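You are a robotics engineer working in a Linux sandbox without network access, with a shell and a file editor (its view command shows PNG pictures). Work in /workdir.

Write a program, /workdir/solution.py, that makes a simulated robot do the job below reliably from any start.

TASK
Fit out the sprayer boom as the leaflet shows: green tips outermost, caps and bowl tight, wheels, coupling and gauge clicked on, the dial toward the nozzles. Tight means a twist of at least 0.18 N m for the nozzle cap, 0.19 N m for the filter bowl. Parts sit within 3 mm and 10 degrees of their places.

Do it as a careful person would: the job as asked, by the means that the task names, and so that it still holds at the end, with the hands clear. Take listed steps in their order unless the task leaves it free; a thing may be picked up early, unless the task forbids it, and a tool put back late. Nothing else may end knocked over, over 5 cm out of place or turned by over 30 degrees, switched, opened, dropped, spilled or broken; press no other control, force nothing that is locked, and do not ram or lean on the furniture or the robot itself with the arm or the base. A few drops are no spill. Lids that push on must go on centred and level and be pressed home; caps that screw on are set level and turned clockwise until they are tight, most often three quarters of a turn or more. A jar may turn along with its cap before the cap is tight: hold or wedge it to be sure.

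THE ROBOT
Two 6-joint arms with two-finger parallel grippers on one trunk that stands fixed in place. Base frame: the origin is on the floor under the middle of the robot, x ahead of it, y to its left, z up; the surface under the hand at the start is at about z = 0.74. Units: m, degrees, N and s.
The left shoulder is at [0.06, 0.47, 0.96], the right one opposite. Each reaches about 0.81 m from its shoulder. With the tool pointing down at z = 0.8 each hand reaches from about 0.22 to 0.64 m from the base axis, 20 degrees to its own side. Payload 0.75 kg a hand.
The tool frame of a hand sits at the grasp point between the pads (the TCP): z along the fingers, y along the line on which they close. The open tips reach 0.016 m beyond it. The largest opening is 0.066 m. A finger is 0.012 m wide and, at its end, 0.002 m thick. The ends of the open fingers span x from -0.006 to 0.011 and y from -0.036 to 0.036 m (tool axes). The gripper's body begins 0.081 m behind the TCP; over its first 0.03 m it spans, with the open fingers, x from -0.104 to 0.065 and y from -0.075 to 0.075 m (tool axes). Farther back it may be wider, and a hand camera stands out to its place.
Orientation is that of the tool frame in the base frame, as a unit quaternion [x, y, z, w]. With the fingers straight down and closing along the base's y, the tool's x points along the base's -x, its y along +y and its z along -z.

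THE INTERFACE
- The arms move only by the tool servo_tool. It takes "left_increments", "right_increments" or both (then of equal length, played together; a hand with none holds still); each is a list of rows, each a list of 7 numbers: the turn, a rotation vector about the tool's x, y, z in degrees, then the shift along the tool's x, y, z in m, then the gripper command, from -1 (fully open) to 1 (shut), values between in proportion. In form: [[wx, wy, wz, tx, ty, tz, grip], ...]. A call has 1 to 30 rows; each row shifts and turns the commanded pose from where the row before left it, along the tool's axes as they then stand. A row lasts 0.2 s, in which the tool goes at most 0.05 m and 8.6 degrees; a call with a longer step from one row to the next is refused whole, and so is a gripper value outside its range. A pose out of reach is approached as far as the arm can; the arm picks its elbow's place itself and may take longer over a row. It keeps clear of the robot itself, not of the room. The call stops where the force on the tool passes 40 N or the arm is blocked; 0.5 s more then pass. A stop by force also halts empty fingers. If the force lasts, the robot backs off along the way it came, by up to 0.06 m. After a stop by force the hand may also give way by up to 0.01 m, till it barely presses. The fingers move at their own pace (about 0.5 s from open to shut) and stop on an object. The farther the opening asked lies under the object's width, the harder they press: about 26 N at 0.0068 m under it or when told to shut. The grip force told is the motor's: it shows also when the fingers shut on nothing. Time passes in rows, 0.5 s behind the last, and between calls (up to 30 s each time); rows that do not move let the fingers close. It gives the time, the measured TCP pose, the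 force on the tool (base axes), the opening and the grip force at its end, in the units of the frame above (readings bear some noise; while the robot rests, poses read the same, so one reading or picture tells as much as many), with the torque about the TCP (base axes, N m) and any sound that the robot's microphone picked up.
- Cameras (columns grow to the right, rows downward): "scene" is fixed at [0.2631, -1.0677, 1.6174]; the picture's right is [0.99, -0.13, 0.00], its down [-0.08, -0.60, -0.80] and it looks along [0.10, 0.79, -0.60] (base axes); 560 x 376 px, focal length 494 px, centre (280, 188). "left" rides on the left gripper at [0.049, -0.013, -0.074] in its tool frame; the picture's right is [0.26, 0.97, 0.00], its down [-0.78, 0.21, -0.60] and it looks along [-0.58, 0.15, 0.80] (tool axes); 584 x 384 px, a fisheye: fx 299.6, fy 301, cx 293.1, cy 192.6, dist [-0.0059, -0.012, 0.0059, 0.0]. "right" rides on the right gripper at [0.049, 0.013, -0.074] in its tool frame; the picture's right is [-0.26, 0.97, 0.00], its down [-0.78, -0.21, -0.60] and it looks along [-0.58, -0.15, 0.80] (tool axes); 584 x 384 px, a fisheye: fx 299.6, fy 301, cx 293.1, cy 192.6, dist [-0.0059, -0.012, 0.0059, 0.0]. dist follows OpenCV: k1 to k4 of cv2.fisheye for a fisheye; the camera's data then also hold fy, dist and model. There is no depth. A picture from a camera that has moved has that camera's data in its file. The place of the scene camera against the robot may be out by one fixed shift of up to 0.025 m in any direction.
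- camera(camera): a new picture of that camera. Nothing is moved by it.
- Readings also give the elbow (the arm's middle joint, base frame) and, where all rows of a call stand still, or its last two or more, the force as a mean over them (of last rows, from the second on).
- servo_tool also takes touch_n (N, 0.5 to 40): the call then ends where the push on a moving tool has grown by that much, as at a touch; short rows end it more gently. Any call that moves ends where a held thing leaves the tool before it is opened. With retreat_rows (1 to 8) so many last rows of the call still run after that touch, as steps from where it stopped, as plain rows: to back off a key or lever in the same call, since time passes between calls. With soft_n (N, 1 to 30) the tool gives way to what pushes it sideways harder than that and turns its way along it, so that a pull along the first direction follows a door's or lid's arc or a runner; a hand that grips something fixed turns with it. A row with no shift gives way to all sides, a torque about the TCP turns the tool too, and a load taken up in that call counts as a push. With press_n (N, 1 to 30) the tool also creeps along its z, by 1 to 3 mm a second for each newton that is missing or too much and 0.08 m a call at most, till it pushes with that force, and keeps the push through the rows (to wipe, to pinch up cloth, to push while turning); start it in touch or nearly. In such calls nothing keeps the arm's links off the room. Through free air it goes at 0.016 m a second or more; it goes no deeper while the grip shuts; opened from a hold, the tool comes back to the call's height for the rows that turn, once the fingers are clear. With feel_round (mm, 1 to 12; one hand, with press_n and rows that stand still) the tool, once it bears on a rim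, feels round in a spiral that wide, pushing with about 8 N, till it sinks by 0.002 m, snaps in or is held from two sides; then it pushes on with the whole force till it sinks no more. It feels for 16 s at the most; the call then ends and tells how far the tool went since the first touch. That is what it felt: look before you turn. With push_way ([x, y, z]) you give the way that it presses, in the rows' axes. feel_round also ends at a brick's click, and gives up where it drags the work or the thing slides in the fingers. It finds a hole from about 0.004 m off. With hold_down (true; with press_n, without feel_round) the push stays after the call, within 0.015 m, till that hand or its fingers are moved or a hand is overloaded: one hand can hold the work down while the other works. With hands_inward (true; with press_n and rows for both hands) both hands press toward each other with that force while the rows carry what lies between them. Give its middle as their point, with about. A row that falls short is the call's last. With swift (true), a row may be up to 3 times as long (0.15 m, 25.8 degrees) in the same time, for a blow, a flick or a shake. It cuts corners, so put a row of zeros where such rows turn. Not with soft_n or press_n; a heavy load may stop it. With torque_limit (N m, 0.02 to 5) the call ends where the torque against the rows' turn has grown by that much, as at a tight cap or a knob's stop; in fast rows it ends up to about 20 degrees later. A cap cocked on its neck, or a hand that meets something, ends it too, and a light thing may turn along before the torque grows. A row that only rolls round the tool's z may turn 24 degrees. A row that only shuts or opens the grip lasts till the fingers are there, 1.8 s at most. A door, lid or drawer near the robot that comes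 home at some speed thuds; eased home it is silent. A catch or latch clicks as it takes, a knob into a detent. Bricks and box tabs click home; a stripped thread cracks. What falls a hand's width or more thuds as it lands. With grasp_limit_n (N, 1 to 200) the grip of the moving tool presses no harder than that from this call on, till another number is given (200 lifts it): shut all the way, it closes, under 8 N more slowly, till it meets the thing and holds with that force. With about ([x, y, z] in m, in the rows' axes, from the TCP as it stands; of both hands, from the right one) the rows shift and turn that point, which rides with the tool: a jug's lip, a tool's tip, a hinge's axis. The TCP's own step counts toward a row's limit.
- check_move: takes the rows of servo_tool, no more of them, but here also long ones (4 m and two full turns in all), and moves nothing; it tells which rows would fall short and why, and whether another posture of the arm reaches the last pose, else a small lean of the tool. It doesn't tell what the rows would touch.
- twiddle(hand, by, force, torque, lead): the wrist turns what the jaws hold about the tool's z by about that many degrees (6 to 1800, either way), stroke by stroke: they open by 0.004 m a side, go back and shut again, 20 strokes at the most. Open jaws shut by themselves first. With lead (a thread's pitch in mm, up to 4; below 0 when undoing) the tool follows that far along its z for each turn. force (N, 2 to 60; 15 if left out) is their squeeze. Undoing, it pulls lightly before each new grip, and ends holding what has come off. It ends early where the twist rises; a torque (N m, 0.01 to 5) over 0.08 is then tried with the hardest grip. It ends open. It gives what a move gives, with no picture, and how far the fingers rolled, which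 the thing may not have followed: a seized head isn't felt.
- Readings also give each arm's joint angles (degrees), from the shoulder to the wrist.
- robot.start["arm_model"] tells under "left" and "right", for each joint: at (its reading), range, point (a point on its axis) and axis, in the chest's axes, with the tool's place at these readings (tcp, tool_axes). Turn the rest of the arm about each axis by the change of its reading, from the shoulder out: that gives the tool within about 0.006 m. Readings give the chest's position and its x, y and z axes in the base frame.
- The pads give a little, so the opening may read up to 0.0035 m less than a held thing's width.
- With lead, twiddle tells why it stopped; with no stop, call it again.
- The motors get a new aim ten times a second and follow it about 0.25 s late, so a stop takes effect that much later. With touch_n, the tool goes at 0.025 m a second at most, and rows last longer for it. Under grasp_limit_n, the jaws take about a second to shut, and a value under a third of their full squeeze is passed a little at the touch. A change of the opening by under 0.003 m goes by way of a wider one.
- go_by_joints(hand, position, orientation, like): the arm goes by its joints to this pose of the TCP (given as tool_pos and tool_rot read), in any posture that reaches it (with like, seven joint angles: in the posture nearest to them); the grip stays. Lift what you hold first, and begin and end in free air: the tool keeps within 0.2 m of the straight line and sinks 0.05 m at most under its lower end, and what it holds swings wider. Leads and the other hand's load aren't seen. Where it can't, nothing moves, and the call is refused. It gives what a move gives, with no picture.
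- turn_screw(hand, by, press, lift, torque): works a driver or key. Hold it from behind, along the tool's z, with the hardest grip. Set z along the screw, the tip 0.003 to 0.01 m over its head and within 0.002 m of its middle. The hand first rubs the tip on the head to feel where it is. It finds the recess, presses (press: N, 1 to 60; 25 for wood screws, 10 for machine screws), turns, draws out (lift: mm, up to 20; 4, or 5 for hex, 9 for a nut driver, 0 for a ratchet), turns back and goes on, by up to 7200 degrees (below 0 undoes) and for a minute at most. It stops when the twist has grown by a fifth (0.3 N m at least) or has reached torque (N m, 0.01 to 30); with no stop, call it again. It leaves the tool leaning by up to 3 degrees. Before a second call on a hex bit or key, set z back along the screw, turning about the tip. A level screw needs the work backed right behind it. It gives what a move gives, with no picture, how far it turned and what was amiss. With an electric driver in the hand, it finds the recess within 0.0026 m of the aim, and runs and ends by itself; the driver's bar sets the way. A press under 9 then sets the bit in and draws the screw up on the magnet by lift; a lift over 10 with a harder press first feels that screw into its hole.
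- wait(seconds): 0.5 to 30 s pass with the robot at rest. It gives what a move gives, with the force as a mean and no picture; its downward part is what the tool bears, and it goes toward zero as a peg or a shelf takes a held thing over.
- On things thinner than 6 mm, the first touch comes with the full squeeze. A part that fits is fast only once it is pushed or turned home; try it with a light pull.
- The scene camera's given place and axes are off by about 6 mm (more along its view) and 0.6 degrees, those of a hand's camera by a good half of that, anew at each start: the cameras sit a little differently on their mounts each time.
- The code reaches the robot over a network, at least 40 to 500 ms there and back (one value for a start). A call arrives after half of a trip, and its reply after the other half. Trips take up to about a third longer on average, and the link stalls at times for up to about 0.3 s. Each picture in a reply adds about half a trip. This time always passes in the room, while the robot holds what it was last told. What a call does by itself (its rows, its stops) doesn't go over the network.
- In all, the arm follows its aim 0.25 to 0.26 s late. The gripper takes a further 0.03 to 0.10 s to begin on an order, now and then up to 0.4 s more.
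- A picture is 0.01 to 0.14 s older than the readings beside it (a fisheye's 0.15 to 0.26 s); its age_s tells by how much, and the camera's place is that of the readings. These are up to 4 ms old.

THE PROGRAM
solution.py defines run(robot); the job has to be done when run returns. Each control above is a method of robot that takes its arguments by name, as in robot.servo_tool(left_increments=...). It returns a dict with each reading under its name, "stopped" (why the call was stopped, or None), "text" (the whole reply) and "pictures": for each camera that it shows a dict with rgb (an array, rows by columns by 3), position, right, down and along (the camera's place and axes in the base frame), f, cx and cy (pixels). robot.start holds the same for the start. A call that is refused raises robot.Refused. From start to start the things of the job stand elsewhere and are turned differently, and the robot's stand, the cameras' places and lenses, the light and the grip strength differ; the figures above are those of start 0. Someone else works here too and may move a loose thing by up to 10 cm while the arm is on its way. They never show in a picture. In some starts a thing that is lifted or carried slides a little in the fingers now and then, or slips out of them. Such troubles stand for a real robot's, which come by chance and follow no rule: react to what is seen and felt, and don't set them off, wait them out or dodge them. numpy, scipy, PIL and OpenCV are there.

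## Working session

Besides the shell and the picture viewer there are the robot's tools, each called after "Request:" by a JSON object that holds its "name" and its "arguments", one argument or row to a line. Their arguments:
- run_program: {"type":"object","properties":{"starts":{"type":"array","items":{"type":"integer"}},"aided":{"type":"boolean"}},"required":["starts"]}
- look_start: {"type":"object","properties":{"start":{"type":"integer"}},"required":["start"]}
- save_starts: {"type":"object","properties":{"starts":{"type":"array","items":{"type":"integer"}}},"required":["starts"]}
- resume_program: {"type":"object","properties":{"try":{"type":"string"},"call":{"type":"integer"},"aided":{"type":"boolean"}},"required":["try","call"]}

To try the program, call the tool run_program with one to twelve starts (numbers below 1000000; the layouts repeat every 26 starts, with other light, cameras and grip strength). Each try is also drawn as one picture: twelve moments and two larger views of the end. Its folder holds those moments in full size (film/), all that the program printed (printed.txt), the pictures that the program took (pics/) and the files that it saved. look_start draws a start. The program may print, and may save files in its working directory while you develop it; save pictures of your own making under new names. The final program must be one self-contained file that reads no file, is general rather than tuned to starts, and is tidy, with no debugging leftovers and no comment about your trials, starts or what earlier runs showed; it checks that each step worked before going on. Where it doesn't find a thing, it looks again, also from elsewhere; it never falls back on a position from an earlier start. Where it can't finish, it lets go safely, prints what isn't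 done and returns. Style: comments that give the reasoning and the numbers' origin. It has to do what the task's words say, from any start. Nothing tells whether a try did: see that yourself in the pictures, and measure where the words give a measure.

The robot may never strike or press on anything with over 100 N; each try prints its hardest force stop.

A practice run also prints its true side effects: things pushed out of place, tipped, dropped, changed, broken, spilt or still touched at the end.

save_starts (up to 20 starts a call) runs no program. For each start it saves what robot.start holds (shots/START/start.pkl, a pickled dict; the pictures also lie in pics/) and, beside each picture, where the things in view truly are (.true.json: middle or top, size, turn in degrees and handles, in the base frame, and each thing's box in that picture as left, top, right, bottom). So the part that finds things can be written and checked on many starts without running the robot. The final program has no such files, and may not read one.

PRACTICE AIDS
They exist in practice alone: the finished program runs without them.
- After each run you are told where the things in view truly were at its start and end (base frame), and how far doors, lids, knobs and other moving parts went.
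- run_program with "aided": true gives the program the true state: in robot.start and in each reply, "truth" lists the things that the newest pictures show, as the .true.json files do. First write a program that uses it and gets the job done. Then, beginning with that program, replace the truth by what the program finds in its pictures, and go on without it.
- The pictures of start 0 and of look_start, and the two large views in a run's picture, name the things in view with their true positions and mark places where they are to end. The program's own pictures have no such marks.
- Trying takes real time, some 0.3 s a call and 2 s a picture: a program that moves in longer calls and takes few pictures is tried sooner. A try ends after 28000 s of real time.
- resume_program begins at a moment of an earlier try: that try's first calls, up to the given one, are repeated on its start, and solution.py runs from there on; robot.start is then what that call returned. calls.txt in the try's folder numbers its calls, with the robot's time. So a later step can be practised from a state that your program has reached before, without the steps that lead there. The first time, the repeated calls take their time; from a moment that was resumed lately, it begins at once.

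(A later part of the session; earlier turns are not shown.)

```bash
cd /workdir && cat lib.py; sed -n 1,140p src/25_parts.py
```

```text
import glob,pickle,json,sys,os,time
for f in sorted(glob.glob('/workdir/src/*.py')): exec(compile(open(f).read(),f,'exec'))
np.set_printoptions(suppress=True,linewidth=200,precision=2)
def load(path):
    start,LOG=pickle.load(open(path+'/log.pkl','rb')); return start,LOG
def pic(entry):
    p=list(entry[2]['pictures'].values())[0]; return dict(p,rgb=cv2.imdecode(p['rgb'],1))
def save(name,rgb): cv2.imwrite('/workdir/v/'+name,np.clip(np.asarray(rgb),0,255).astype(np.uint8)[:,:,::-1])
def montage(ims,cols):
    ims=list(ims)+[0*ims[0]]*(-len(ims)%cols)
    return np.vstack([np.hstack(ims[i:i+cols]) for i in range(0,len(ims),cols)])
class Fake:
    def __init__(s,start): s.start=start
def sub(f,a,b):
    s=open(f).read(); assert s.count(a)==1,(f,a,s.count(a)); open(f,'w').write(s.replace(a,b))
class Replay:
    def __init__(s,start): s.start=start
    def camera(s,camera): return {'text':'','pictures':{camera:s.next}}
def replay_views(path):
    start,LOG=load(path); rb=Replay(start); A={h:Arm(rb,h) for h in('left','right')}; out=[]
    for e in LOG:
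        if e[0]=='servo_tool':
            for a in A.values(): a.reply=e[2]; a.tool=a._tool_in(e[2])
        if e[0]=='camera':
            a=A[e[1]['camera']]; rb.next=pic(e); out.append((a,a.look()))
    for a in A.values(): a.reply=start
    return list(A.values()),out
def calibrated(s):
    arms,V=replay_views(f'runs/007_start{s}'); B=Boom(arms); B.pose,c=pickle.load(open(f'runs/007_start{s}/cal.pkl','rb'))
    for a,(e,m) in zip(arms,c): a.error,a.mount=e,m
    return arms,B,[(a,a.placed(v)) for a,v in V[:22]]
def truth(s):
    T={}
    for f in glob.glob(f'/workdir/shots/{s%26}/pics/*.true.json'):
        for t in json.load(open(f))['things']: T[t['name'],tuple(t['centre'])]=t
    return list(T.values())
NAMES={'nozzle strainer':'strainer','green spray tip':'green tip','red spray tip':'red tip','nozzle cap':'cap','pressure gauge':'gauge','hose coupling':'coupling','gauge block':'block'}
def note(*a): pass
def calls(path):
    start,LOG=load(path); out={};n=0
    for e in LOG:
        if e[0]=='x': out.setdefault(('x',n),[]).append(e); continue
        n+=1; out[n]=e
    return out
def sheet(path,ns,cols=3,name='a.png',scale=1):
    C=calls(path); ims=[]
    for n in ns:
        while C[n][0]!='camera': n-=1
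        p=pic(C[n]); im=cv2.resize(p['rgb'],None,fx=scale,fy=scale,interpolation=cv2.INTER_AREA if scale<1 else cv2.INTER_CUBIC)
        cv2.putText(im,str(n),(5,20),0,.6,(255,0,255),2); ims.append(im)
    save(name,montage(ims,cols))
def recal(path):
    arms,V=replay_views(path); B=Boom(arms); C=calls(path); ns=[n for n in C if isinstance(n,int) and C[n][0]=='camera']
    if not os.path.exists(path+'/cal.pkl'):
        for a in arms:
            mine=[v for b,v in V if b is a][:8]; a.find_mount(mine[:3])
            for v in mine: B.sight(a,v)
        pickle.dump((B.pose,[(a.error,a.mount) for a in arms]),open(path+'/cal.pkl','wb'))
    B.pose,c=pickle.load(open(path+'/cal.pkl','rb'))
    for a,(e,m) in zip(arms,c): a.error,a.mount=e,m
    return arms,B,{n:(a,a.placed(v)) for n,(a,v) in zip(ns,V)}
def overlay(v,solids,scale=1.5):
    im=cv2.resize(np.clip(v.rgb,0,255).astype(np.uint8),None,fx=scale,fy=scale,interpolation=cv2.INTER_CUBIC)
    for sh,po in solids:
        P=apply(po,sh.edges(apply(inv(po),v.eye))[0]); px=v.project(P); k=v.shows(px); P,px=P[k],px[k]
        if len(P):
            for p in px[v.expect(px,[(sh,po)])[0]>norm(P-v.eye)-.5*MM]: im[int((p[1]+.5)*scale),int((p[0]+.5)*scale)]=(0,255,0)
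    return im
def kept(path,name):
    C=calls(path); out=[]
    for k in C:
        if isinstance(k,tuple):
            for e in C[k]:
                if e[2][0][0]==name:
                    n=k[1]; cands=[m for m in range(n,n-8,-1) if m in C and C[m][0]=='camera']
                    m=cands[1] if (len(C[k])>1 and e is C[k][0]) else cands[0]
                    out.append((m,View(pic(C[m]),e[1]),e[2][0][1]))
    return out
def crop(v,solids,c,r,size=260,label=''):
    "upright zoom round point c (r = width in m) with the visible model edges as dots"
    mid=v.project(c); k=size/(300*r/norm(c-v.eye))
    im=cv2.warpAffine(np.clip(v.rgb,0,255).astype(np.uint8),np.array([[-k,0,size/2+k*mid[0]],[0,-k,size/2+k*mid[1]]]),(size,size),flags=cv2.INTER_CUBIC)
    for i,(sh,po) in enumerate(solids):
        P=apply(po,sh.edges(apply(inv(po),v.eye))[0]); px=v.project(P); ok=v.shows(px); P,px=P[ok],px[ok]
        if len(P):
            for p in px[v.expect(px,solids)[0]>norm(P-v.eye)-.5*MM]: cv2.circle(im,tuple(np.round(size/2-k*(p-mid)).astype(int).tolist()),1,[(0,255,0),(0,255,255)][i>0],-1)
    cv2.putText(im,label,(3,14),0,.5,(255,0,255),1); return im
def held_cases(path):
    "each Hold.look of a run: call, kind, view, arm, width, prior and fitted pose in the hand, true tilt, boom"
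    arms,B,V=recal(path); C=calls(path); K={k.name:k for k in Bench.KINDS}; out=[]
    vec=lambda tag,b: np.array([float(x) for x in re.search(tag+r' \[([^]]*)\]',b).group(1).split()])
    for b in open(path+'/note.txt'):
        if ' held ' in b and 'dfoot' in b:
            n=int(b[1:b.index(']')]); e=C['x',n][0]; arm,v=V[n]; v=v.moved(e[1]); hand=e[1]@inv(arm.mount); new=inv(hand)@e[2][0][1]
            old=frame(rot(vec('drot',b)*DEG).T@new[:3,:3],new[:3,3]-vec('dfoot',b)*MM); t=re.search(r'tilt (\d+)',b)
            out.append((n,K[e[2][0][0]],v,arm,float(re.search(r' w ([\d.]+)',b).group(1))*MM,old,new,int(t.group(1)) if t else -1,B))
    return out
class PicRobot:
    "plays a run's saved pictures back, in order"
        s.P=path+'/pics/'; n=int(path.split('start')[-1])
        s.start=load(path)[0] if os.path.exists(path+'/log.pkl') else pickle.load(open(f'/workdir/shots/{n}/start.pkl','rb'))
        s.fs=sorted([f for f in os.listdir(s.P) if f.endswith('png') and not f.startswith('000')],key=lambda f:int(f.split('_')[0])); s.i=0
    def camera(s,camera):
        f=s.last=s.fs[s.i]; assert camera in f,(camera,f); s.i+=1
        j=json.load(open(s.P+f[:-3]+'json')); j['rgb']=cv2.imread(s.P+f)[:,:,::-1]; a=s.arms[camera=='right']; a.tool=camera_pose(j)@inv(a.given_mounts[0]); return {'text':'','pictures':{camera:j}}
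def pic_crew(path):
    rb=PicRobot(path); crew=Job(rb); rb.arms=crew.arms; crew.travel=lambda *a,**k:None
    if not os.path.exists(path+'/cal2.pkl'):
        crew.calibrate(); pickle.dump((rb.i,crew.boom.pose,[(a.error,a.mount) for a in crew.arms],[p for _,p in crew.bench.leaflet]),open(path+'/cal2.pkl','wb'))
    n,crew.boom.pose,c,l=pickle.load(open(path+'/cal2.pkl','rb')); crew.bench.leaflet=[(LEAFLET,p) for p in l]; rb.i=0; glances=[]
    for a,(e,m) in zip(crew.arms,c): a.error,a.mount=e,m
    for _ in range(n):
        arm=crew.arms['right' in rb.fs[rb.i]]; v=arm.look(); glances.append(crew.bench.glance(v,arm.fingers(v)))
    def nxt():
        arm=crew.arms['right' in rb.fs[rb.i]]; arm.touch_up=np.eye(4); return crew.glance(arm)
    return rb,crew,glances,nxt
def all_runs(layouts=range(26)):
    return [p for p in sorted(glob.glob('runs/0*_start*')) if int(p[5:8])>=13 and int(p.split('start')[1])%26 in layouts and os.path.isdir(p+'/pics') and len(os.listdir(p+'/pics'))>40
            and (os.path.exists(p+'/log.pkl') or os.path.exists('shots/%s/start.pkl'%p.split('start')[1]))]


class Kind:
    """A sort of loose thing. Its frame is under its middle as it stands, z up its axis.

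    hue: the range of hues (degrees) that gives it away, or None for a dark thing.
    period: the turn about z after which it looks the same again, 0 if it is round.
    rests: (tilt, spin) in degrees of the other ways in which it can lie.
    pinch: the height at which it is gripped. grips: (spin, width) of each way to grip it.
    """

    def __init__(self, name, pieces, hue, period=0, rests=(), pinch=0, grips=()):
        self.name, self.hue, self.period, self.pinch = name, hue, period * DEG, pinch * MM
        self.shape = Shape(pieces, max(1.5 * MM, Shape(pieces, 2 * MM).radius / 18))
        self.height = self.shape.points[:, 2].max()
        self.grips = [(spin * DEG, width * MM) for spin, width in grips]
        self.round = len(grips) > 20
        self.rests = [self.laid(pitch_matrix(tilt * DEG) @ yaw_matrix(spin * DEG)) for tilt, spin in [(0, 0), *rests]]

    def laid(self, turn):
        """So turned, with its middle over the origin and its lowest point at 0."""
        return frame(turn, -level(turn @ self.shape.centre) - UP * (self.shape.points @ turn[2]).min())

    def yaws(self, rest, step):
        period = self.period if abs(rest[2, 2]) > 0.99 else 2 * np.pi
        return np.linspace(0, period, max(1, round(period / step)), endpoint=False)


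def all_round(width):
    return [(spin, width) for spin in range(0, 360, 12)]


def tip_kind(name, colour, hue):
    profile = [colour, (0, 0), (3.8, 0), (3.8, 5), (10, 5), (10, 7.6), (5.9, 7.6), (5.9, 20.5), (4.3, 22.2),
               (1.1, 22.2), BLACK, (0, 22.2)]
    return Kind(name, lathe(profile), hue, rests=[(107, 0), (37, 0), (180, 0)], pinch=16.5, grips=all_round(11.8))


GREEN_TIP, RED_TIP = tip_kind("green tip", GREEN, (75, 160)), tip_kind("red tip", RED, (-15, 13))
STRAINER = Kind(
    "strainer",
    lathe([BLUE, (0, 0), (7, 0), (7, 3), (6.7, 3), MESH, (6.7, 19.5), BLUE, (6.9, 19.5), (6.9, 26.3), (10.5, 26.3),
           (10.5, 28), (9.9, 28.6), (4.9, 28.6), (35, 65, 120), (4.9, 20), (0, 20)]),
    (195, 235), rests=[(83, 0), (180, 0)], pinch=27.4, grips=all_round(21))
CAP = Kind(
    "cap",
    lathe([(90, 65, 15), (0, 16), (12, 16), (12, 0), YELLOW, (15.5, 0), (15.5, 17.7), (228, 210, 105),
           (14.5, 18.7), (6.5, 18.7), (6.5, 18), (65, 45, 15), (0, 18)])
    + box((15, 20.7), (-1.9, 1.9), (1.8, 17.3), YELLOW) + box((-20.7, -15), (-1.9, 1.9), (1.8, 17.3), YELLOW),
    (39, 68), period=180, rests=[(180, 0), (90, 45), (90, -45)], pinch=11,
    grips=[(side + spin, 31) for side in (0, 180) for spin in range(-42, 43, 14)])     # clear of the wings
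SCREEN = Kind(
    "filter screen",
    lathe([BLACK, (0, 0), (10.9, 0), WHITE, (12.5, 0), (12.5, 4), (14.5, 4), (14.5, 6), (13.5, 6), MESH, (13.5, 48),
           RIM, (14.5, 48), (14.5, 52), (10.9, 52), FINGER, (0, 52)]),
    None, rests=[(90, 0)], pinch=44, grips=all_round(27))
BOWL = Kind(
    "filter bowl",
    lathe([BLACK, (0, 20), (18, 20), (18, 0), SMOKE, (22.3, 0), (22.3, 12), (21.6, 12.5), (21.6, 57), (18, 61),
           (0, 61)]),
    None, rests=[(90, 0), (180, 0)], pinch=47, grips=all_round(43))
WHEEL = Kind(
    "valve wheel",
    lathe([(70, 10, 8), (0, 0), (4, 0), RED, (7.9, 0), (7.9, 12.2)])
    + [piece for lobe in (0, 60, 120) for piece in hull(
        np.array([(i * x, j * y, z) for i in (1, -1) for j in (1, -1) for z in (12.2, 21.4)
                  for x, y in ((16.7, 1.4), (11.85, 6.85))]) @ yaw_matrix(lobe * DEG), RED)],
    (-15, 13), period=60, rests=[(180, 0), (59, 30), (90, 30)], pinch=16.8, grips=all_round(32))
GAUGE = Kind(       # the dial faces its -x
    "gauge",
    lathe([BRASS, (0, 0), (5.7, 0), (5.7, 28)])
    + lathe([FINGER, (0, -11.1), (23.5, -11.1), (25, -9.6), (25, 9.6), (23.5, 11.1), (22.4, 11.1), STEEL, (0, 11.1)],
            (0, 0, 51.3), -EX),
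    None, period=360, rests=[(90, 0), (90, 180), (67, 90), (67, -90)], pinch=53,
    grips=[(0, 50), (180, 50), (90, 22), (270, 22)])
COUPLING = Kind(
    "coupling",
    lathe([BLACK, (0, 0), (7.3, 0), ORANGE, (13.3, 0), (13.3, 20), (10.7, 20), GREY, (10.7, 26), (7.3, 26), (7.3, 36),
           (5.2, 46), (0, 46)]),
    (12, 31), rests=[(90, 0), (106, 0)], pinch=15, grips=all_round(26.6))
RACK = Kind("rack", box(about(0, 25.5), about(0, 90), (0, 15), WOOD), (22, 64), period=180)
BLOCK = Kind("block", box(about(0, 35), about(0, 40), (0, 20), WOOD), (22, 64), period=180)
```

```bash
cd /workdir && for d in runs/0*_start*; do n=${d##*start}; if [ $((n%26)) = 6 ]; then echo $d $(ls $d | tr '\n' ' '); fi; done; echo; grep -h -E "pick.*rescue" runs/*/note.txt | cut -c1-150 | head -50; echo; grep -E "pick cap" runs/013_start6/note.txt runs/017_start136/note.txt | cut -c1-200; cat runs/030_start924280/printed.txt
```

```text
runs/012_start6 cal.pkl calls.txt film film.png log.pkl note.txt pics printed.txt solution.py
runs/013_start6 cal.pkl cal2.pkl calls.txt film film.png log.pkl note.txt pics printed.txt solution.py things.pkl
runs/017_start136 cal2.pkl calls.txt film film.png log.pkl note.txt pics printed.txt solution.py
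runs/030_start924280 cal2.pkl calls.txt film film.png pics printed.txt solution.py

[280]   pick red tip [ 0.48 -0.01  0.76] left rescue 19.7 pitch 29 lean 29 open 16.84
[284]   pick red tip [ 0.48 -0.01  0.76] right rescue 22.3 pitch 14 lean 14 open 17.96
[293]   pick red tip [ 0.48 -0.01  0.76] right rescue 24.7 pitch 14 lean 14 open 17.95
[300]   pick red tip [ 0.48 -0.01  0.76] right rescue 27.3 pitch 14 lean 14 open 17.95
[311]   pick red tip [ 0.48 -0.01  0.76] right rescue 29.8 pitch 14 lean 14 open 17.95
[318]   pick red tip [ 0.48 -0.01  0.76] left rescue 30.9 pitch 29 lean 29 open 17.05
[327]   pick red tip [ 0.48 -0.01  0.76] left rescue 30.9 pitch 29 lean 29 open 17.06
[335]   pick red tip [ 0.48 -0.01  0.76] right rescue 32.3 pitch 14 lean 14 open 17.95
[189]   pick strainer [ 0.49 -0.1   0.76] right rescue 11.5 pitch 89 lean 10 open 18.97
[191]   pick red tip [ 0.47 -0.    0.76] right rescue 18.9 pitch 31 lean 31 open 17.57
[202]   pick red tip [ 0.47 -0.    0.76] left rescue 20.5 pitch 10 lean 10 open 17.61
[224]   pick red tip [0.41 0.13 0.75] left rescue 11.0 pitch 107 lean 16 open 25.0
[320]   pick green tip [ 0.5  -0.07  0.76] right rescue 13.8 pitch 29 lean 29 open 17.06
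[175]   pick red tip [ 0.47 -0.    0.76] left rescue 16.8 pitch 10 lean 10 open 17.21
[214]   pick red tip [0.56 0.07 0.75] left rescue 35.3 pitch 43 lean 43 open 18.55
[220]   pick red tip [0.55 0.05 0.76] left rescue 19.5 pitch 29 lean 29 open 17.08
[302]   pick green tip [0.5  0.33 0.75] left rescue 11.6 pitch 117 lean 20 open 24.94
[228]   pick red tip [ 0.49 -0.01  0.76] right rescue 15.1 pitch 14 lean 14 open 17.47
[278]   pick green tip [0.59 0.01 0.75] left rescue 22.2 pitch 99 lean 38 open 28.6
[286]   pick green tip [0.59 0.01 0.75] left rescue 34.9 pitch 104 lean 38 open 28.61
[752]   pick coupling [0.57 0.05 0.76] right rescue 15.7 pitch 47 lean 47 open 19.64
[363]   pick green tip [ 0.57 -0.04  0.75] right rescue 12.6 pitch 155 lean 25 open 25.08
[473]   pick cap [ 0.61 -0.04  0.75] right rescue 12.8 pitch 41 lean 41 open 46.03
[248]   pick green tip [0.61 0.01 0.75] left rescue 9.0 pitch 47 lean 47 open 16.83
[450]   pick cap [0.62 0.01 0.75] left rescue 8.5 pitch 44 lean 44 open 36.01
[456]   pick cap [0.62 0.01 0.75] left rescue 8.2 pitch 44 lean 44 open 36.0
[45]   pick green tip [0.47 0.05 0.76] left rescue 2.0 pitch 24 lean 24 open 16.87
[49]   pick green tip [0.47 0.05 0.76] left rescue 1.8 pitch 22 lean 22 open 16.82
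[189]   pick strainer [ 0.46 -0.07  0.76] right rescue 12.2 pitch 73 lean 13 open 26.05
[194]   pick strainer [ 0.46 -0.07  0.76] right rescue 12.4 pitch 74 lean 12 open 26.0
[38]   pick red tip [ 0.47 -0.01  0.76] left rescue 4.1 pitch 27 lean 27 open 16.9
[42]   pick red tip [ 0.47 -0.01  0.76] right rescue 5.9 pitch 10 lean 9 open 17.49
[70]   pick red tip [ 0.47 -0.01  0.76] right rescue 4.7 pitch 21 lean 21 open 16.71
[36]   pick green tip [ 0.49 -0.08  0.76] right rescue 2.0 pitch 28 lean 28 open 16.77
[40]   pick green tip [ 0.5  -0.08  0.76] right rescue 2.2 pitch 28 lean 28 open 16.76
[233]   pick red tip [0.41 0.13 0.75] left rescue 11.0 pitch 106 lean 9 open 25.0
[43]   pick red tip [ 0.47 -0.    0.76] left rescue 4.8 pitch 12 lean 12 open 17.18
[47]   pick red tip [ 0.47 -0.    0.76] left rescue 4.8 pitch 10 lean 10 open 17.24
[282]   pick red tip [0.56 0.06 0.75] left rescue 11.4 pitch 19 lean 19 open 17.52
[287]   pick red tip [0.55 0.05 0.75] left rescue 34.3 pitch 145 lean 35 open 20.66
[291]   pick red tip [0.55 0.05 0.76] left rescue 10.8 pitch 24 lean 24 open 16.97
[308]   pick red tip [0.55 0.05 0.76] left rescue 11.3 pitch 29 lean 29 open 17.05
[322]   pick red tip [0.65 0.07 0.75] left rescue 17.0 pitch 123 lean 50 open 27.94
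[326]   pick red tip [0.66 0.07 0.75] left rescue 17.2 pitch 124 lean 50 open 27.91
[225]   pick green tip [0.49 0.33 0.75] left rescue 11.5 pitch 113 lean 15 open 25.12
[287]   pick green tip [0.3  0.07 0.75] left rescue 10.8 pitch 177 lean 3 open 25.01
[34]   pick red tip [ 0.49 -0.01  0.76] right rescue 4.7 pitch 12 lean 12 open 17.4
[38]   pick red tip [ 0.49 -0.01  0.76] right rescue 5.0 pitch 11 lean 11 open 17.35
[149]   pick strainer [0.64 0.02 0.75] left rescue 10.0 pitch 51 lean 51 open 26.03
[287]   pick green tip [0.58 0.01 0.75] left rescue 8.9 pitch 44 lean 44 open 16.8

runs/013_start6/note.txt:[279]   pick cap [0.29 0.07 0.75] left direct 0.5 pitch 6 lean 6 open 39.0
runs/013_start6/note.txt:[331]   pick cap [0.36 0.18 0.75] left direct 1.6 pitch 24 lean 24 open 39.0
runs/013_start6/note.txt:[394]   pick cap [0.69 0.21 0.75] left relay 0 4.0 pitch 30 lean 30 open 39.0
runs/013_start6/note.txt:[412]   pick cap [ 0.32 -0.    0.75] right direct 0.5 pitch 0 lean 0 open 39.0
runs/013_start6/note.txt:[473]   pick cap [ 0.61 -0.04  0.75] right rescue 12.8 pitch 41 lean 41 open 46.03
runs/013_start6/note.txt:[490]   pick cap [ 0.59 -0.27  0.75] right direct 0.5 pitch 6 lean 6 open 39.0
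runs/017_start136/note.txt:[327]   pick cap [0.3  0.07 0.75] left direct 0.4 pitch 0 lean 0 open 39.0
runs/017_start136/note.txt:[382]   pick cap [0.36 0.18 0.75] left direct 1.6 pitch 24 lean 24 open 39.0
runs/017_start136/note.txt:[446]   pick cap [0.69 0.22 0.75] left relay 0 4.0 pitch 30 lean 30 open 39.0
runs/017_start136/note.txt:[469]   pick cap [ 0.32 -0.    0.75] right direct 0.5 pitch 0 lean 0 open 39.0
runs/017_start136/note.txt:[526]   pick cap [ 0.61 -0.04  0.75] right rescue 8.1 pitch 43 lean 43 open 45.69
runs/017_start136/note.txt:[530]   pick cap [ 0.61 -0.04  0.75] right rescue 8.4 pitch 41 lean 42 open 40.52
runs/017_start136/note.txt:[534]   pick cap [ 0.61 -0.04  0.75] right rescue 7.8 pitch 41 lean 41 open 45.79
runs/017_start136/note.txt:[547]   pick cap [ 0.61 -0.04  0.75] right rescue 8.6 pitch 35 lean 35 open 46.18
runs/017_start136/note.txt:[579]   pick cap [ 0.63 -0.02  0.75] right rescue 10.5 pitch 44 lean 44 open 36.05
runs/017_start136/note.txt:[583]   pick cap [ 0.63 -0.02  0.75] right rescue 11.2 pitch 46 lean 46 open 35.97
runs/017_start136/note.txt:[607]   pick cap [ 0.59 -0.27  0.75] right direct 0.4 pitch 0 lean 1 open 39.0
Setback: the cap is not in the hand as it should be.
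Setback: the cap is not where it was thought to be.
Setback: no hand gets at the cap.
Setback: no hand gets at the cap.
Setback: no hand gets at the cap.
Setback: no hand gets at the cap.
Setback: no hand gets at the cap.
Not done: cap at -150 mm along the boom.
```

```bash
cd /workdir && cat src/*arm*.py
```

```text
# ---------------------------------------------------------------- an arm

class Trouble(Exception):
    """A step did not work out."""


DOWNWARD = np.diag([-1.0, 1.0, -1.0])


def facing(heading, lean=0.0):
    """A hand whose camera looks along a heading, its fingers leaning that way."""
    return rot(UP * heading) @ rot(-EY * lean) @ DOWNWARD


def camera_pose(picture):
    axes = np.array([picture["right"], picture["down"], picture["along"]]).T
    return frame(Rotation.from_matrix(axes).as_matrix(), picture["position"])


def straight(start, end, step, turn=6 * DEG):
    """Evenly spaced poses from one to another."""
    way, about_axis = (end - start)[:3, 3], rotvec(end @ inv(start))
    count = int(max(norm(way) / step, norm(about_axis) / turn)) + 1
    return [frame(rot(about_axis * i / count) @ start[:3, :3], start[:3, 3] + way * i / count)
            for i in range(1, count + 1)]


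class Arm:
    """One arm: its chain, the errors of its readings, and moves of its hand.

    The angles are: turn of the base, lean of the upper arm from upright, bend
    of the elbow from straight, then the wrist's roll, pitch and roll.
    """

    STIFFNESS = np.array([100, 265, 227, 40, 75, 22])   # N m a radian, from the torques read against the joints' lag

    def __init__(self, robot, side):
        self.robot, self.side, self.reply = robot, side, robot.start
        model = robot.start["arm_model"][side]
        chest = frame(np.array(robot.start["chest axes"]).T, robot.start["chest position"])
        self.shoulder, elbow, wrist, tcp = apply(chest, [*np.array(model["point"])[[1, 3, 5]], model["tcp"]])
        self.upper, self.fore, self.last = norm(elbow - self.shoulder), norm(wrist - elbow), norm(tcp - wrist)
        upper = elbow - self.shoulder
        lean = np.arctan2(upper @ unit(level(wrist - self.shoulder)), upper[2])
        self.lean_limit = lean + (model["range"][1][1] - model["at"][1]) * DEG
        self.bounds = DEG * np.array([(-170, -90, 16, -170, 0, -173),       # a little inside the joints' ranges
                                      (170, self.lean_limit / DEG - 1.2, 170, 170, 124, 173)])
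        self.tool = self.aim = self._tool_in(robot.start)
        self.given_mounts = [inv(self.tool) @ camera_pose(robot.start["pictures"][side])]
        self.mount = inv(HAND_IN_TOOL) @ self.given_mounts[0]
        self.error = np.zeros(13)       # zeros of the joints, turn and shift of the hand, height of the base
        self.touch_up = np.eye(4)       # what the newest sight of the boom adds to that, near where it was had
        self.wanted = self.angles       # the angles at which the joints would rest, if nothing were in the way
        self.trend = np.zeros(6)        # the way that each joint last went, -1 to 1
        self.doubt = 99                 # of how far the joints rest from their aims, in units of their scatter squared
        self.push = 0.0                 # N with which it is told to press down
        self.latched = False            # whether the last sound heard was a snap, rather than the pop of one let go
        self.opening, self.view = FULL_OPENING, None

    # --- the chain

    def _tool_in(self, reply):
        return frame(Rotation.from_quat(reply[self.side + "_tool_rot"]).as_matrix(), reply[self.side + "_tool_pos"])

    def _chain(self, q):
        upper = yaw_matrix(q[0]) @ pitch_matrix(q[1])
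        fore = upper @ pitch_matrix(q[2])
        tool = fore @ yaw_matrix(q[3]) @ pitch_matrix(q[4]) @ yaw_matrix(q[5])
        return frame(tool, self.shoulder + self.upper * upper[:, 2] + self.fore * fore[:, 2] + self.last * tool[:, 2])

    def _angles(self, tool):
        x, y, z = tool[:3, 3] - self.last * tool[:3, 2] - self.shoulder
        cos = (x * x + y * y + z * z - self.upper ** 2 - self.fore ** 2) / (2 * self.upper * self.fore)
        base, bend = np.arctan2(y, x), np.arccos(min(1.0, max(-1.0, cos)))
        lean = (np.arctan2(np.hypot(x, y), z)
                - np.arctan2(self.fore * np.sin(bend), self.upper + self.fore * np.cos(bend)))
        w = (yaw_matrix(base) @ pitch_matrix(lean + bend)).T @ tool[:3, :3]
        return np.array([base, lean, bend, np.arctan2(w[1, 2], w[0, 2]),
                         np.arccos(min(1.0, max(-1.0, w[2, 2]))), np.arctan2(w[2, 1], -w[2, 0])])

    def hand_for(self, q, error):
        """Where the hand truly is when the joints read q."""
        return shift(UP * error[12]) @ self._chain(q + error[:6]) @ HAND_IN_TOOL @ frame(rot(error[6:9]), error[9:12])

    def angles_for(self, hand):
        """What the joints read when the hand truly is at this pose."""
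        tool = hand @ inv(HAND_IN_TOOL @ frame(rot(self.error[6:9]), self.error[9:12]))
        return self._angles(shift(-UP * self.error[12]) @ inv(self.touch_up) @ tool) - self.error[:6]

    def strain(self, hand):
        """How awkward a pose is for the arm: 0 at ease, about 1 near a joint's limit, 3 at it, infinite beyond.

        A nearly straight elbow or wrist counts as a limit, as the arm is unsteady there.
        """
        q = self.angles_for(hand) / DEG
        left = np.array([(self.lean_limit / DEG - 2 - q[1]) / 6, (q[2] - 18) / 30, (135 - q[2]) / 15,
                         (115 - abs(q[3])) / 80, (q[4] - 10) / 20, (120 - q[4]) / 15, (168 - abs(q[5])) / 60])
        if left.min() < 0 or hand[0, 3] - self.last * hand[0, 2] < 0.18:    # or the wrist is at the chest
            return np.inf
        used = 1 - np.minimum(left, 1)
        return (used ** 2 + 2 * used ** 8).sum()

    # --- readings

    @property
    def angles(self):
        return self._angles(self.tool)

    @property
    def hand(self):
        return self.touch_up @ self.hand_for(self.angles, self.error)

    @property
    def goal(self):
        """Where the hand was last sent."""
        return self.touch_up @ self.hand_for(self.wanted, self.error)

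    @property
    def width(self):
        return self.reply[self.side + "_width"]

    @property
    def force(self):
        return np.array(self.reply[self.side + "_contact_force"])

    def torque_about(self, point):
        """The twist on the hand about an upright axis, counter-clockwise."""
        lever = (self.hand @ inv(HAND_IN_TOOL))[:3, 3] - point
        return (self.reply[self.side + "_wrist_torque"] + np.cross(lever, self.force))[2]

    def fingers(self, view, width=None):
        """The fingers, as something that hides part of a view."""
        pieces = finger_pair(FINGER_WEDGE, width or self.width) + finger_pair(FINGER_ROOT, width or self.width)
        return Shape(pieces, 20 * MM), view.pose @ inv(self.mount)

    def placed(self, view):
        """An earlier view, placed by what is now known of the arm's errors."""
        return view.moved(self.hand_for(view.angles, self.error) @ self.mount)

    def _listen(self, text):
        for sound in re.findall(r"snap|click|pop", " ".join(re.findall(r"heard:.*", text))):
            self.latched = sound != "pop"

    def look(self):
        reply = self.robot.camera(camera=self.side)
        self._listen(reply["text"])
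        picture = reply["pictures"][self.side]
        given = camera_pose(picture)
        self.given_mounts.append(inv(self.tool) @ given)
        mount = np.median(self.given_mounts, axis=0)
        self.tool = given @ inv(frame(rot(rotvec(mount)), mount[:3, 3]))
        self.view = View(picture, self.hand @ self.mount, self.angles)
        return self.view

    def find_mount(self, views):
        """Places the camera on the hand, by where the open fingers show in its pictures; tells whether they do."""
        roots = [(Shape(finger_pair(FINGER_ROOT, FULL_OPENING), 20 * MM), np.eye(4))]
        wedges = Shape(finger_pair(FINGER_WEDGE, FULL_OPENING), 1.5 * MM)
        fit = Fit([(view.moved(self.mount), roots) for view in views], wedges, np.eye(4),
                  spread(*[1e-6] * 3, *[6 * MM] * 3), (30, 10, 3))
        note('mount', self.side, fit.share)  #D
        if fit.share > 0.4:
            self.mount = inv(fit.pose) @ self.mount
        return fit.share > 0.4

    # --- moves

    def _send(self, aims, **options):
        """Plays rows that lead the commanded pose through these; tells whether all of them ran."""
        rows, start = [], self.aim
        for end in aims:
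            turn, way = rotvec(inv(start) @ end), end[:3, 3] - start[:3, 3]
            count = int(max(norm(turn) / (8.4 * DEG), norm(way) / 0.049)) + 1   # a row's limits
            rows += [np.r_[turn / count / DEG, (start[:3, :3] @ rot(turn * i / count)).T @ way / count,
                           1 - 2 * self.opening / FULL_OPENING].tolist() for i in range(count)]
            start = end
        for first in range(0, len(rows), 30):
            self.reply = self.robot.servo_tool(**{self.side + "_increments": rows[first:first + 30]}, **options)
            self.tool = self._tool_in(self.reply)
            self._listen(self.reply["text"])
            if self.reply["stopped"] or "out of reach" in self.reply["text"]:
                self._rest_here()
                return False
        self.aim = start
        return True

    def _rest_here(self):
        self.aim, self.wanted, self.trend, self.push, self.doubt = self.tool, self.angles, np.zeros(6), 0.0, 99

    def _aim_for(self, q):
        """Friction makes each joint trail its aim, so it is aimed ahead by that much.

        The angles are half of each joint's dead band; the shoulder's grows with the reach. Without
        this the joints would set off one after the other, and a lift would begin with a 7 mm swerve.
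        A push is shared out by the joints' levers; simply aiming lower would also push sideways.
        """
        place = self.hand_for(q, self.error)[:3, 3]
        levers = np.array([self.hand_for(q + step, self.error)[2, 3] - place[2] for step in 1e-5 * np.eye(6)]) / 1e-5
        friction = np.array([0.3, 1.4 * norm(level(place - self.shoulder)), 0.32, 0.11, 0.12, 0.2]) * DEG
        return self._chain(q + self.trend * friction - self.push * levers / self.STIFFNESS)

    def follow(self, hands, rest=0, free=True, push=0.0, **options):
        """Takes the hand through these poses, one a row, then rests for some rows.

        Where a move in free air ends shows how the arm sags there, and later moves allow for that.
        Every move also scatters by about 0.7 mm, so the misses of short ones are averaged.
        """
        aims, start = [], self.wanted
        for hand in hands + hands[-1:] * max(rest, int(abs(push - self.push) / 2) + 1 - len(hands)):
            q = np.clip(self.angles_for(hand), *self.bounds)
            self.trend = np.clip(self.trend + (q - self.wanted) / (0.03 * DEG), -1, 1)
            self.wanted, self.push = q, self.push + np.clip(push - self.push, -2, 2)
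            aims.append(self._aim_for(q))
        done = self._send(aims, **options)
        if free:
            if not done or norm((self.hand - self.goal)[:3, 3]) > 30 * MM:
                self._rest_here()
                raise Trouble(f"the {self.side} arm was stopped on its way")
            self.doubt += 0.25 + (abs(self.wanted - start).max() / (10 * DEG)) ** 2
            self.doubt /= self.doubt + 1
            self.wanted = self.wanted + self.doubt * (self.angles - self.wanted)
            self.aim = self._aim_for(self.wanted)
        return done

    def go(self, hand, step=10 * MM, **options):
        return self.follow(straight(self.goal, hand, step), **options)

    def relax(self):
        """Eases the aim back to where the joints are, so that the hand neither presses on nor pulls."""
        self._send(straight(self.aim, self.tool, 4 * MM))
        aim = self.aim
        self._rest_here()
        self.aim = aim

    def settle(self, hand, within):
        """Goes to a pose, and again while the hand rests outside these bounds along its axes.

        A hand that is far off and does not budge, or is pushed up harder than friction explains, has met something.
        """
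        last = np.inf
        for goes_left in range(3, -1, -1):
            self.go(hand, 3 * MM)
            miss = (inv(hand) @ self.hand)[:3, 3]
            note('      settle', miss / MM, self.force)  #D
            if (abs(miss) < within).all():
                break
            if norm(miss) > 4 * MM and (norm(miss - last) < 0.8 * MM or self.force[2] > 12 or goes_left == 0):
                self.relax()
                raise Trouble(f"the {self.side} hand has met something")
            last = miss

    def set_opening(self, opening, **options):
        self.opening = min(opening, FULL_OPENING)
        self._send([self.aim], **options)
```

```bash
cd /workdir && awk '/^\[52[0-9]\]/,/^\[607\]/' runs/017_start136/note.txt | grep -v -E "slid\?|touch|sight" | cut -c1-230 | head -70; echo ======; awk '/^\[473\]/,/^\[490\]/' runs/013_start6/note.txt | cut -c1-230 | head -20; sed -n 468,500p runs/030_start924280/calls.txt | cut -c1-200 | head -5
```

```text
[520]     shut 29.3 28.6 pinch [ 0.  0. -4.]
[521]     step -66 180 twist 0.41 T 0.5 0.48 F [-3.6 -4.8  4.4] w 29.8 drift [ 0.13  0.09 -0.52]
[526]     boom 0.54 780 [ 0.45  0.74 -0.74] [0.01 0.13 0.05]
[526]       seated 0.66 0.9 567 [-0.22  0.21 -0.32] [ -0.02  -0.14 115.54]
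[526]       seated 0.66 0.9 567 [-0.24  0.22 -0.34] [ -0.01  -0.18 115.66]
[526]       seated 0.67 0.9 571 [-0.24  0.25 -0.33] [  0.09  -0.25 115.39]
[526]       seated 0.58 0.9 552 [-0.2   0.29 -0.27] [ -0.01  -0.26 141.91]
[526]   REVIEW cap at -50 mm along the boom 1 (array([-0.24,  0.25, -0.33]), 0) home True fast True 
[526] SEAT cap at -150 mm along the boom 1 t 1287.3
[526]   pick cap [ 0.61 -0.04  0.75] right rescue 8.1 pitch 43 lean 43 open 45.69
[528]     boom 0.6 227 [ 0.54  1.13 -0.1 ] [ 0.13 -0.1  -0.08]
[530]     boom 0.5 146 [-0.63  1.02  0.08] [ 0.21  0.39 -0.02]
[530]       guess 0 -1 [(570, (0.66), (0.72)), (328, (0.75), (0.85))] [-1.51 -1.67  0.74] 1
[530]       guess 0 0 [(537, (0.52), (0.71)), (276, (0.57), (0.78))] [-1.83 -1.68  0.72] 6
[530]       guess 180 18 [(479, (0.29), (0.55)), (317, (0.38), (0.7))] [-2.39 -2.45  0.69] 4
[530]       guess 180 19 [(447, (0.18), (0.54)), (262, (0.23), (0.64))] [-2.92 -1.42  0.06] 8
[530]       guess 79 13 [(445, (0.29), (0.57)), (176, (0.32), (0.65))] [-1.78 -2.09  0.08] 8
[530]       guess 96 16 [(433, (0.31), (0.58)), (215, (0.31), (0.71))] [-3.06 -1.72 -1.94] 12
[530]       guess 96 18 [(387, (0.25), (0.51)), (198, (0.27), (0.61))] [-7.78 -1.67  0.53] 9
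[530]       guess 88 16 [(420, (0.24), (0.64)), (214, (0.23), (0.65))] [-7.52  0.51  0.22] 2
[530]     moved [-1.45 -2.02  1.47] [ 0.64 -0.23  0.45] tilt 0 
[530]   pick cap [ 0.61 -0.04  0.75] right rescue 8.4 pitch 41 lean 42 open 40.52
[532]     boom 0.58 611 [ 0.36  0.1  -0.02] [ 0.09 -0.02  0.02]
[534]     boom 0.41 95 [ 0.34  2.21 -0.39] [0.06 0.4  0.17]
[534]       guess 0 -1 [(504, (0.67), (0.62)), (691, (0.65), (0.82))] [-0.94  0.46  0.2 ] 1
[534]       guess 0 -1 [(503, (0.67), (0.62)), (691, (0.65), (0.82))] [-0.78  0.47  0.04] 0
[534]       guess 180 18 [(423, (0.34), (0.47)), (667, (0.31), (0.71))] [ 0.01  1.19 -0.8 ] 0
[534]       guess 180 18 [(424, (0.34), (0.48)), (667, (0.31), (0.71))] [-0.11  1.05 -0.76] 2
[534]       guess 88 15 [(388, (0.33), (0.47)), (451, (0.26), (0.67))] [ -3.21 -11.42   2.12] 9
[534]       guess 94 17 [(366, (0.29), (0.51)), (413, (0.19), (0.74))] [ -4.02 -10.06   0.03] 12
[534]       guess 89 16 [(341, (0.21), (0.5)), (394, (0.18), (0.62))] [ -4.07 -12.68   0.27] 4
[534]       guess 95 17 [(347, (0.2), (0.45)), (489, (0.26), (0.63))] [-0.66 -9.65 -2.96] 16
[534]     moved [ 1.52  1.31 -0.72] [-0.29 -0.05  0.01] tilt 0 
[534]   pick cap [ 0.61 -0.04  0.75] right rescue 7.8 pitch 41 lean 41 open 45.79
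[536]     boom 0.57 236 [ 0.7   1.46 -0.19] [ 0.11 -0.09 -0.03]
[538]     boom 0.48 153 [-0.26  1.13 -0.15] [0.2  0.4  0.07]
[538]       guess 0 -1 [(518, (0.63), (0.66)), (382, (0.74), (0.8))] [-1.14 -1.62  0.59] 0
[538]       guess 0 0 [(514, (0.61), (0.66)), (381, (0.74), (0.8))] [-1.01 -1.2   0.14] 1
[538]       guess 180 18 [(426, (0.28), (0.49)), (357, (0.37), (0.66))] [-1.29 -1.75 -0.12] 7
[538]       guess 180 19 [(390, (0.18), (0.47)), (287, (0.2), (0.6))] [-0.66 -6.55 -0.07] 7
[538]       guess 94 17 [(376, (0.18), (0.51)), (246, (0.17), (0.62))] [-7.78  3.93  0.53] 8
[538]       guess 87 16 [(378, (0.2), (0.57)), (272, (0.19), (0.7))] [-7.91  2.12 -0.69] 5
[538]       guess 80 14 [(395, (0.26), (0.5)), (263, (0.29), (0.65))] [-2.09 -2.57 -0.11] 9
[538]       guess 96 16 [(379, (0.33), (0.5)), (299, (0.28), (0.68))] [-2.42 -1.12 -1.98] 15
[538]     moved [-1.08 -1.05  0.5 ] [ 0.3  -0.09 -0.22] tilt 1 
[539]       settle [ 0.17 -1.37  0.34] [1.6 1.4 1.7]
[540]       settle [-0.46 -0.49 -1.24] [ 8.9  5.4 -3.3]
[541]       settle [2.95 1.75 1.05] [-7.  -3.9  2. ]
[542]       settle [-0.2   1.95  1.46] [0.  0.6 0. ]
[543]       settle [ 0.54 -0.64  0.35] [-6.7 -3.   2.4]
[544]     shut 2.9 28.9 pinch [ 0.49  0.81 -5.22]
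[544] TROUBLE the cap is not in the hand as it should be
[547] SEAT cap at -150 mm along the boom 2 t 1385.8
[547]   pick cap [ 0.61 -0.04  0.75] right rescue 8.6 pitch 35 lean 35 open 46.18
[549]     boom 0.46 253 [-0.35  0.23 -0.06] [0.02 0.02 0.09]
[551]     boom 0.61 399 [-0.51  0.89 -0.46] [0.5  0.14 0.02]
[551]     moved [0. 0. 0.] [0. 0. 0.] tilt 1 
[551] TROUBLE the cap is no longer where it was
[551] SEAT cap at -150 mm along the boom 3 t 1416.6
[554]     boom 0.58 423 [-0.69 -0.2   0.06] [ 0.05 -0.11 -0.01]
[554]   search right [0.47 0.  ] 0.09 [2, 1, 0, 0, 0, 0, 1, 1, 2, 1, 1]
[556]     boom 0.55 875 [-0.95  0.34 -0.36] [-0.02 -0.08  0.09]
[556]   search right [0.47 0.  ] 0.07 [2, 1, 0, 0, 0, 0, 1, 1, 2, 1, 1]
[558]     boom 0.6 1024 [-1.14 -0.07  0.04] [ 0.01 -0.11  0.08]
[558]   search right [0.47 0.  ] 0.06 [2, 1, 0, 0, 0, 0, 1, 1, 2, 1, 1]
[560]     boom 0.54 764 [-0.35 -0.55 -0.41] [-0.02 -0.07 -0.15]
[560]   search right [ 0.47 -0.12] 0.06 [2, 1, 0, 0, 0, 0, 1, 1, 2, 1, 1]
[562]     boom 0.57 966 [-0.18 -0.53 -0.35] [ 0.08 -0.09  0.02]
[562]   search right [ 0.47 -0.12] 0.05 [2, 1, 0, 0, 0, 0, 1, 1, 2, 1, 1]
[565]     boom 0.54 822 [ 0.04 -0.6  -1.1 ] [ 0.17 -0.01 -0.01]
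======
[473]     boom 0.56 1111 [ 0.24  0.06 -0.86] [ 0.11 -0.3   0.11]
[473]       seated 0.67 1.01 687 [-0.13  0.09  0.37] [ 0.52 -0.17 19.48]
[473]       seated 0.67 1.01 686 [-0.14  0.06  0.41] [ 0.54 -0.15 19.48]
[473]       seated 0.66 1.01 686 [-0.13  0.08  0.38] [ 0.53 -0.1  19.86]
[473]       seated 0.66 1.01 687 [-0.12  0.11  0.36] [ 0.56 -0.2  19.29]
[473]   REVIEW cap at -50 mm along the boom 1 (array([-0.14,  0.06,  0.41]), 1) home True fast True TRUE [-0.7 -0.2 -0.4] z[64. 83.] tilt 0 yaw -161
[473] SEAT cap at -150 mm along the boom 1 t 1011.9
[473]   pick cap [ 0.61 -0.04  0.75] right rescue 12.8 pitch 41 lean 41 open 46.03
[475]     boom 0.61 265 [ 0.21  1.56 -0.13] [ 0.1  -0.16  0.06]
[477]     boom 0.37 121 [-0.55  0.3  -0.48] [0.34 0.29 0.24]
[477]       guess 0 0 [(590, (0.67), (0.75)), (480, (0.71), (0.85))] [-0.01 -2.33  0.51] 1
[477]       guess 0 0 [(547, (0.52), (0.74)), (420, (0.53), (0.8))] [-0.41 -2.42  0.67] 13
[477]       guess 180 17 [(523, (0.33), (0.6)), (440, (0.36), (0.7))] [ 0.28 -2.6   0.07] 6
[477]       guess 180 18 [(472, (0.2), (0.56)), (394, (0.2), (0.65))] [-1.03 -1.09 -0.1 ] 14
[477]       guess 81 13 [(476, (0.33), (0.59)), (336, (0.31), (0.74))] [-1.26 -2.95 -0.87] 6
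[477]       guess 96 16 [(461, (0.33), (0.63)), (379, (0.28), (0.73))] [-1.82 -2.69 -2.1 ] 15
[477]       guess 93 16 [(445, (0.29), (0.53)), (342, (0.32), (0.69))] [-6.72 -3.17  1.26] 13
[477]       guess 98 18 [(433, (0.22), (0.59)), (345, (0.31), (0.72))] [-8.06 -0.64  1.78] 14
[477]     moved [-0.45 -2.34  1.19] [ 0.37 -0.22 -2.68] tilt 1 TRUE [-0.8  0.6 -0.4] z[ 0. 19.] tilt 0 yaw 132
[478]       settle [0.08 1.33 0.8 ] [-0.4 -1.3  1.7]
468 1016.5 s servo_tool
469 1018.3 s servo_tool
470 1019.0 s servo_tool
471 1019.8 s servo_tool
472 1020.7 s servo_tool
```

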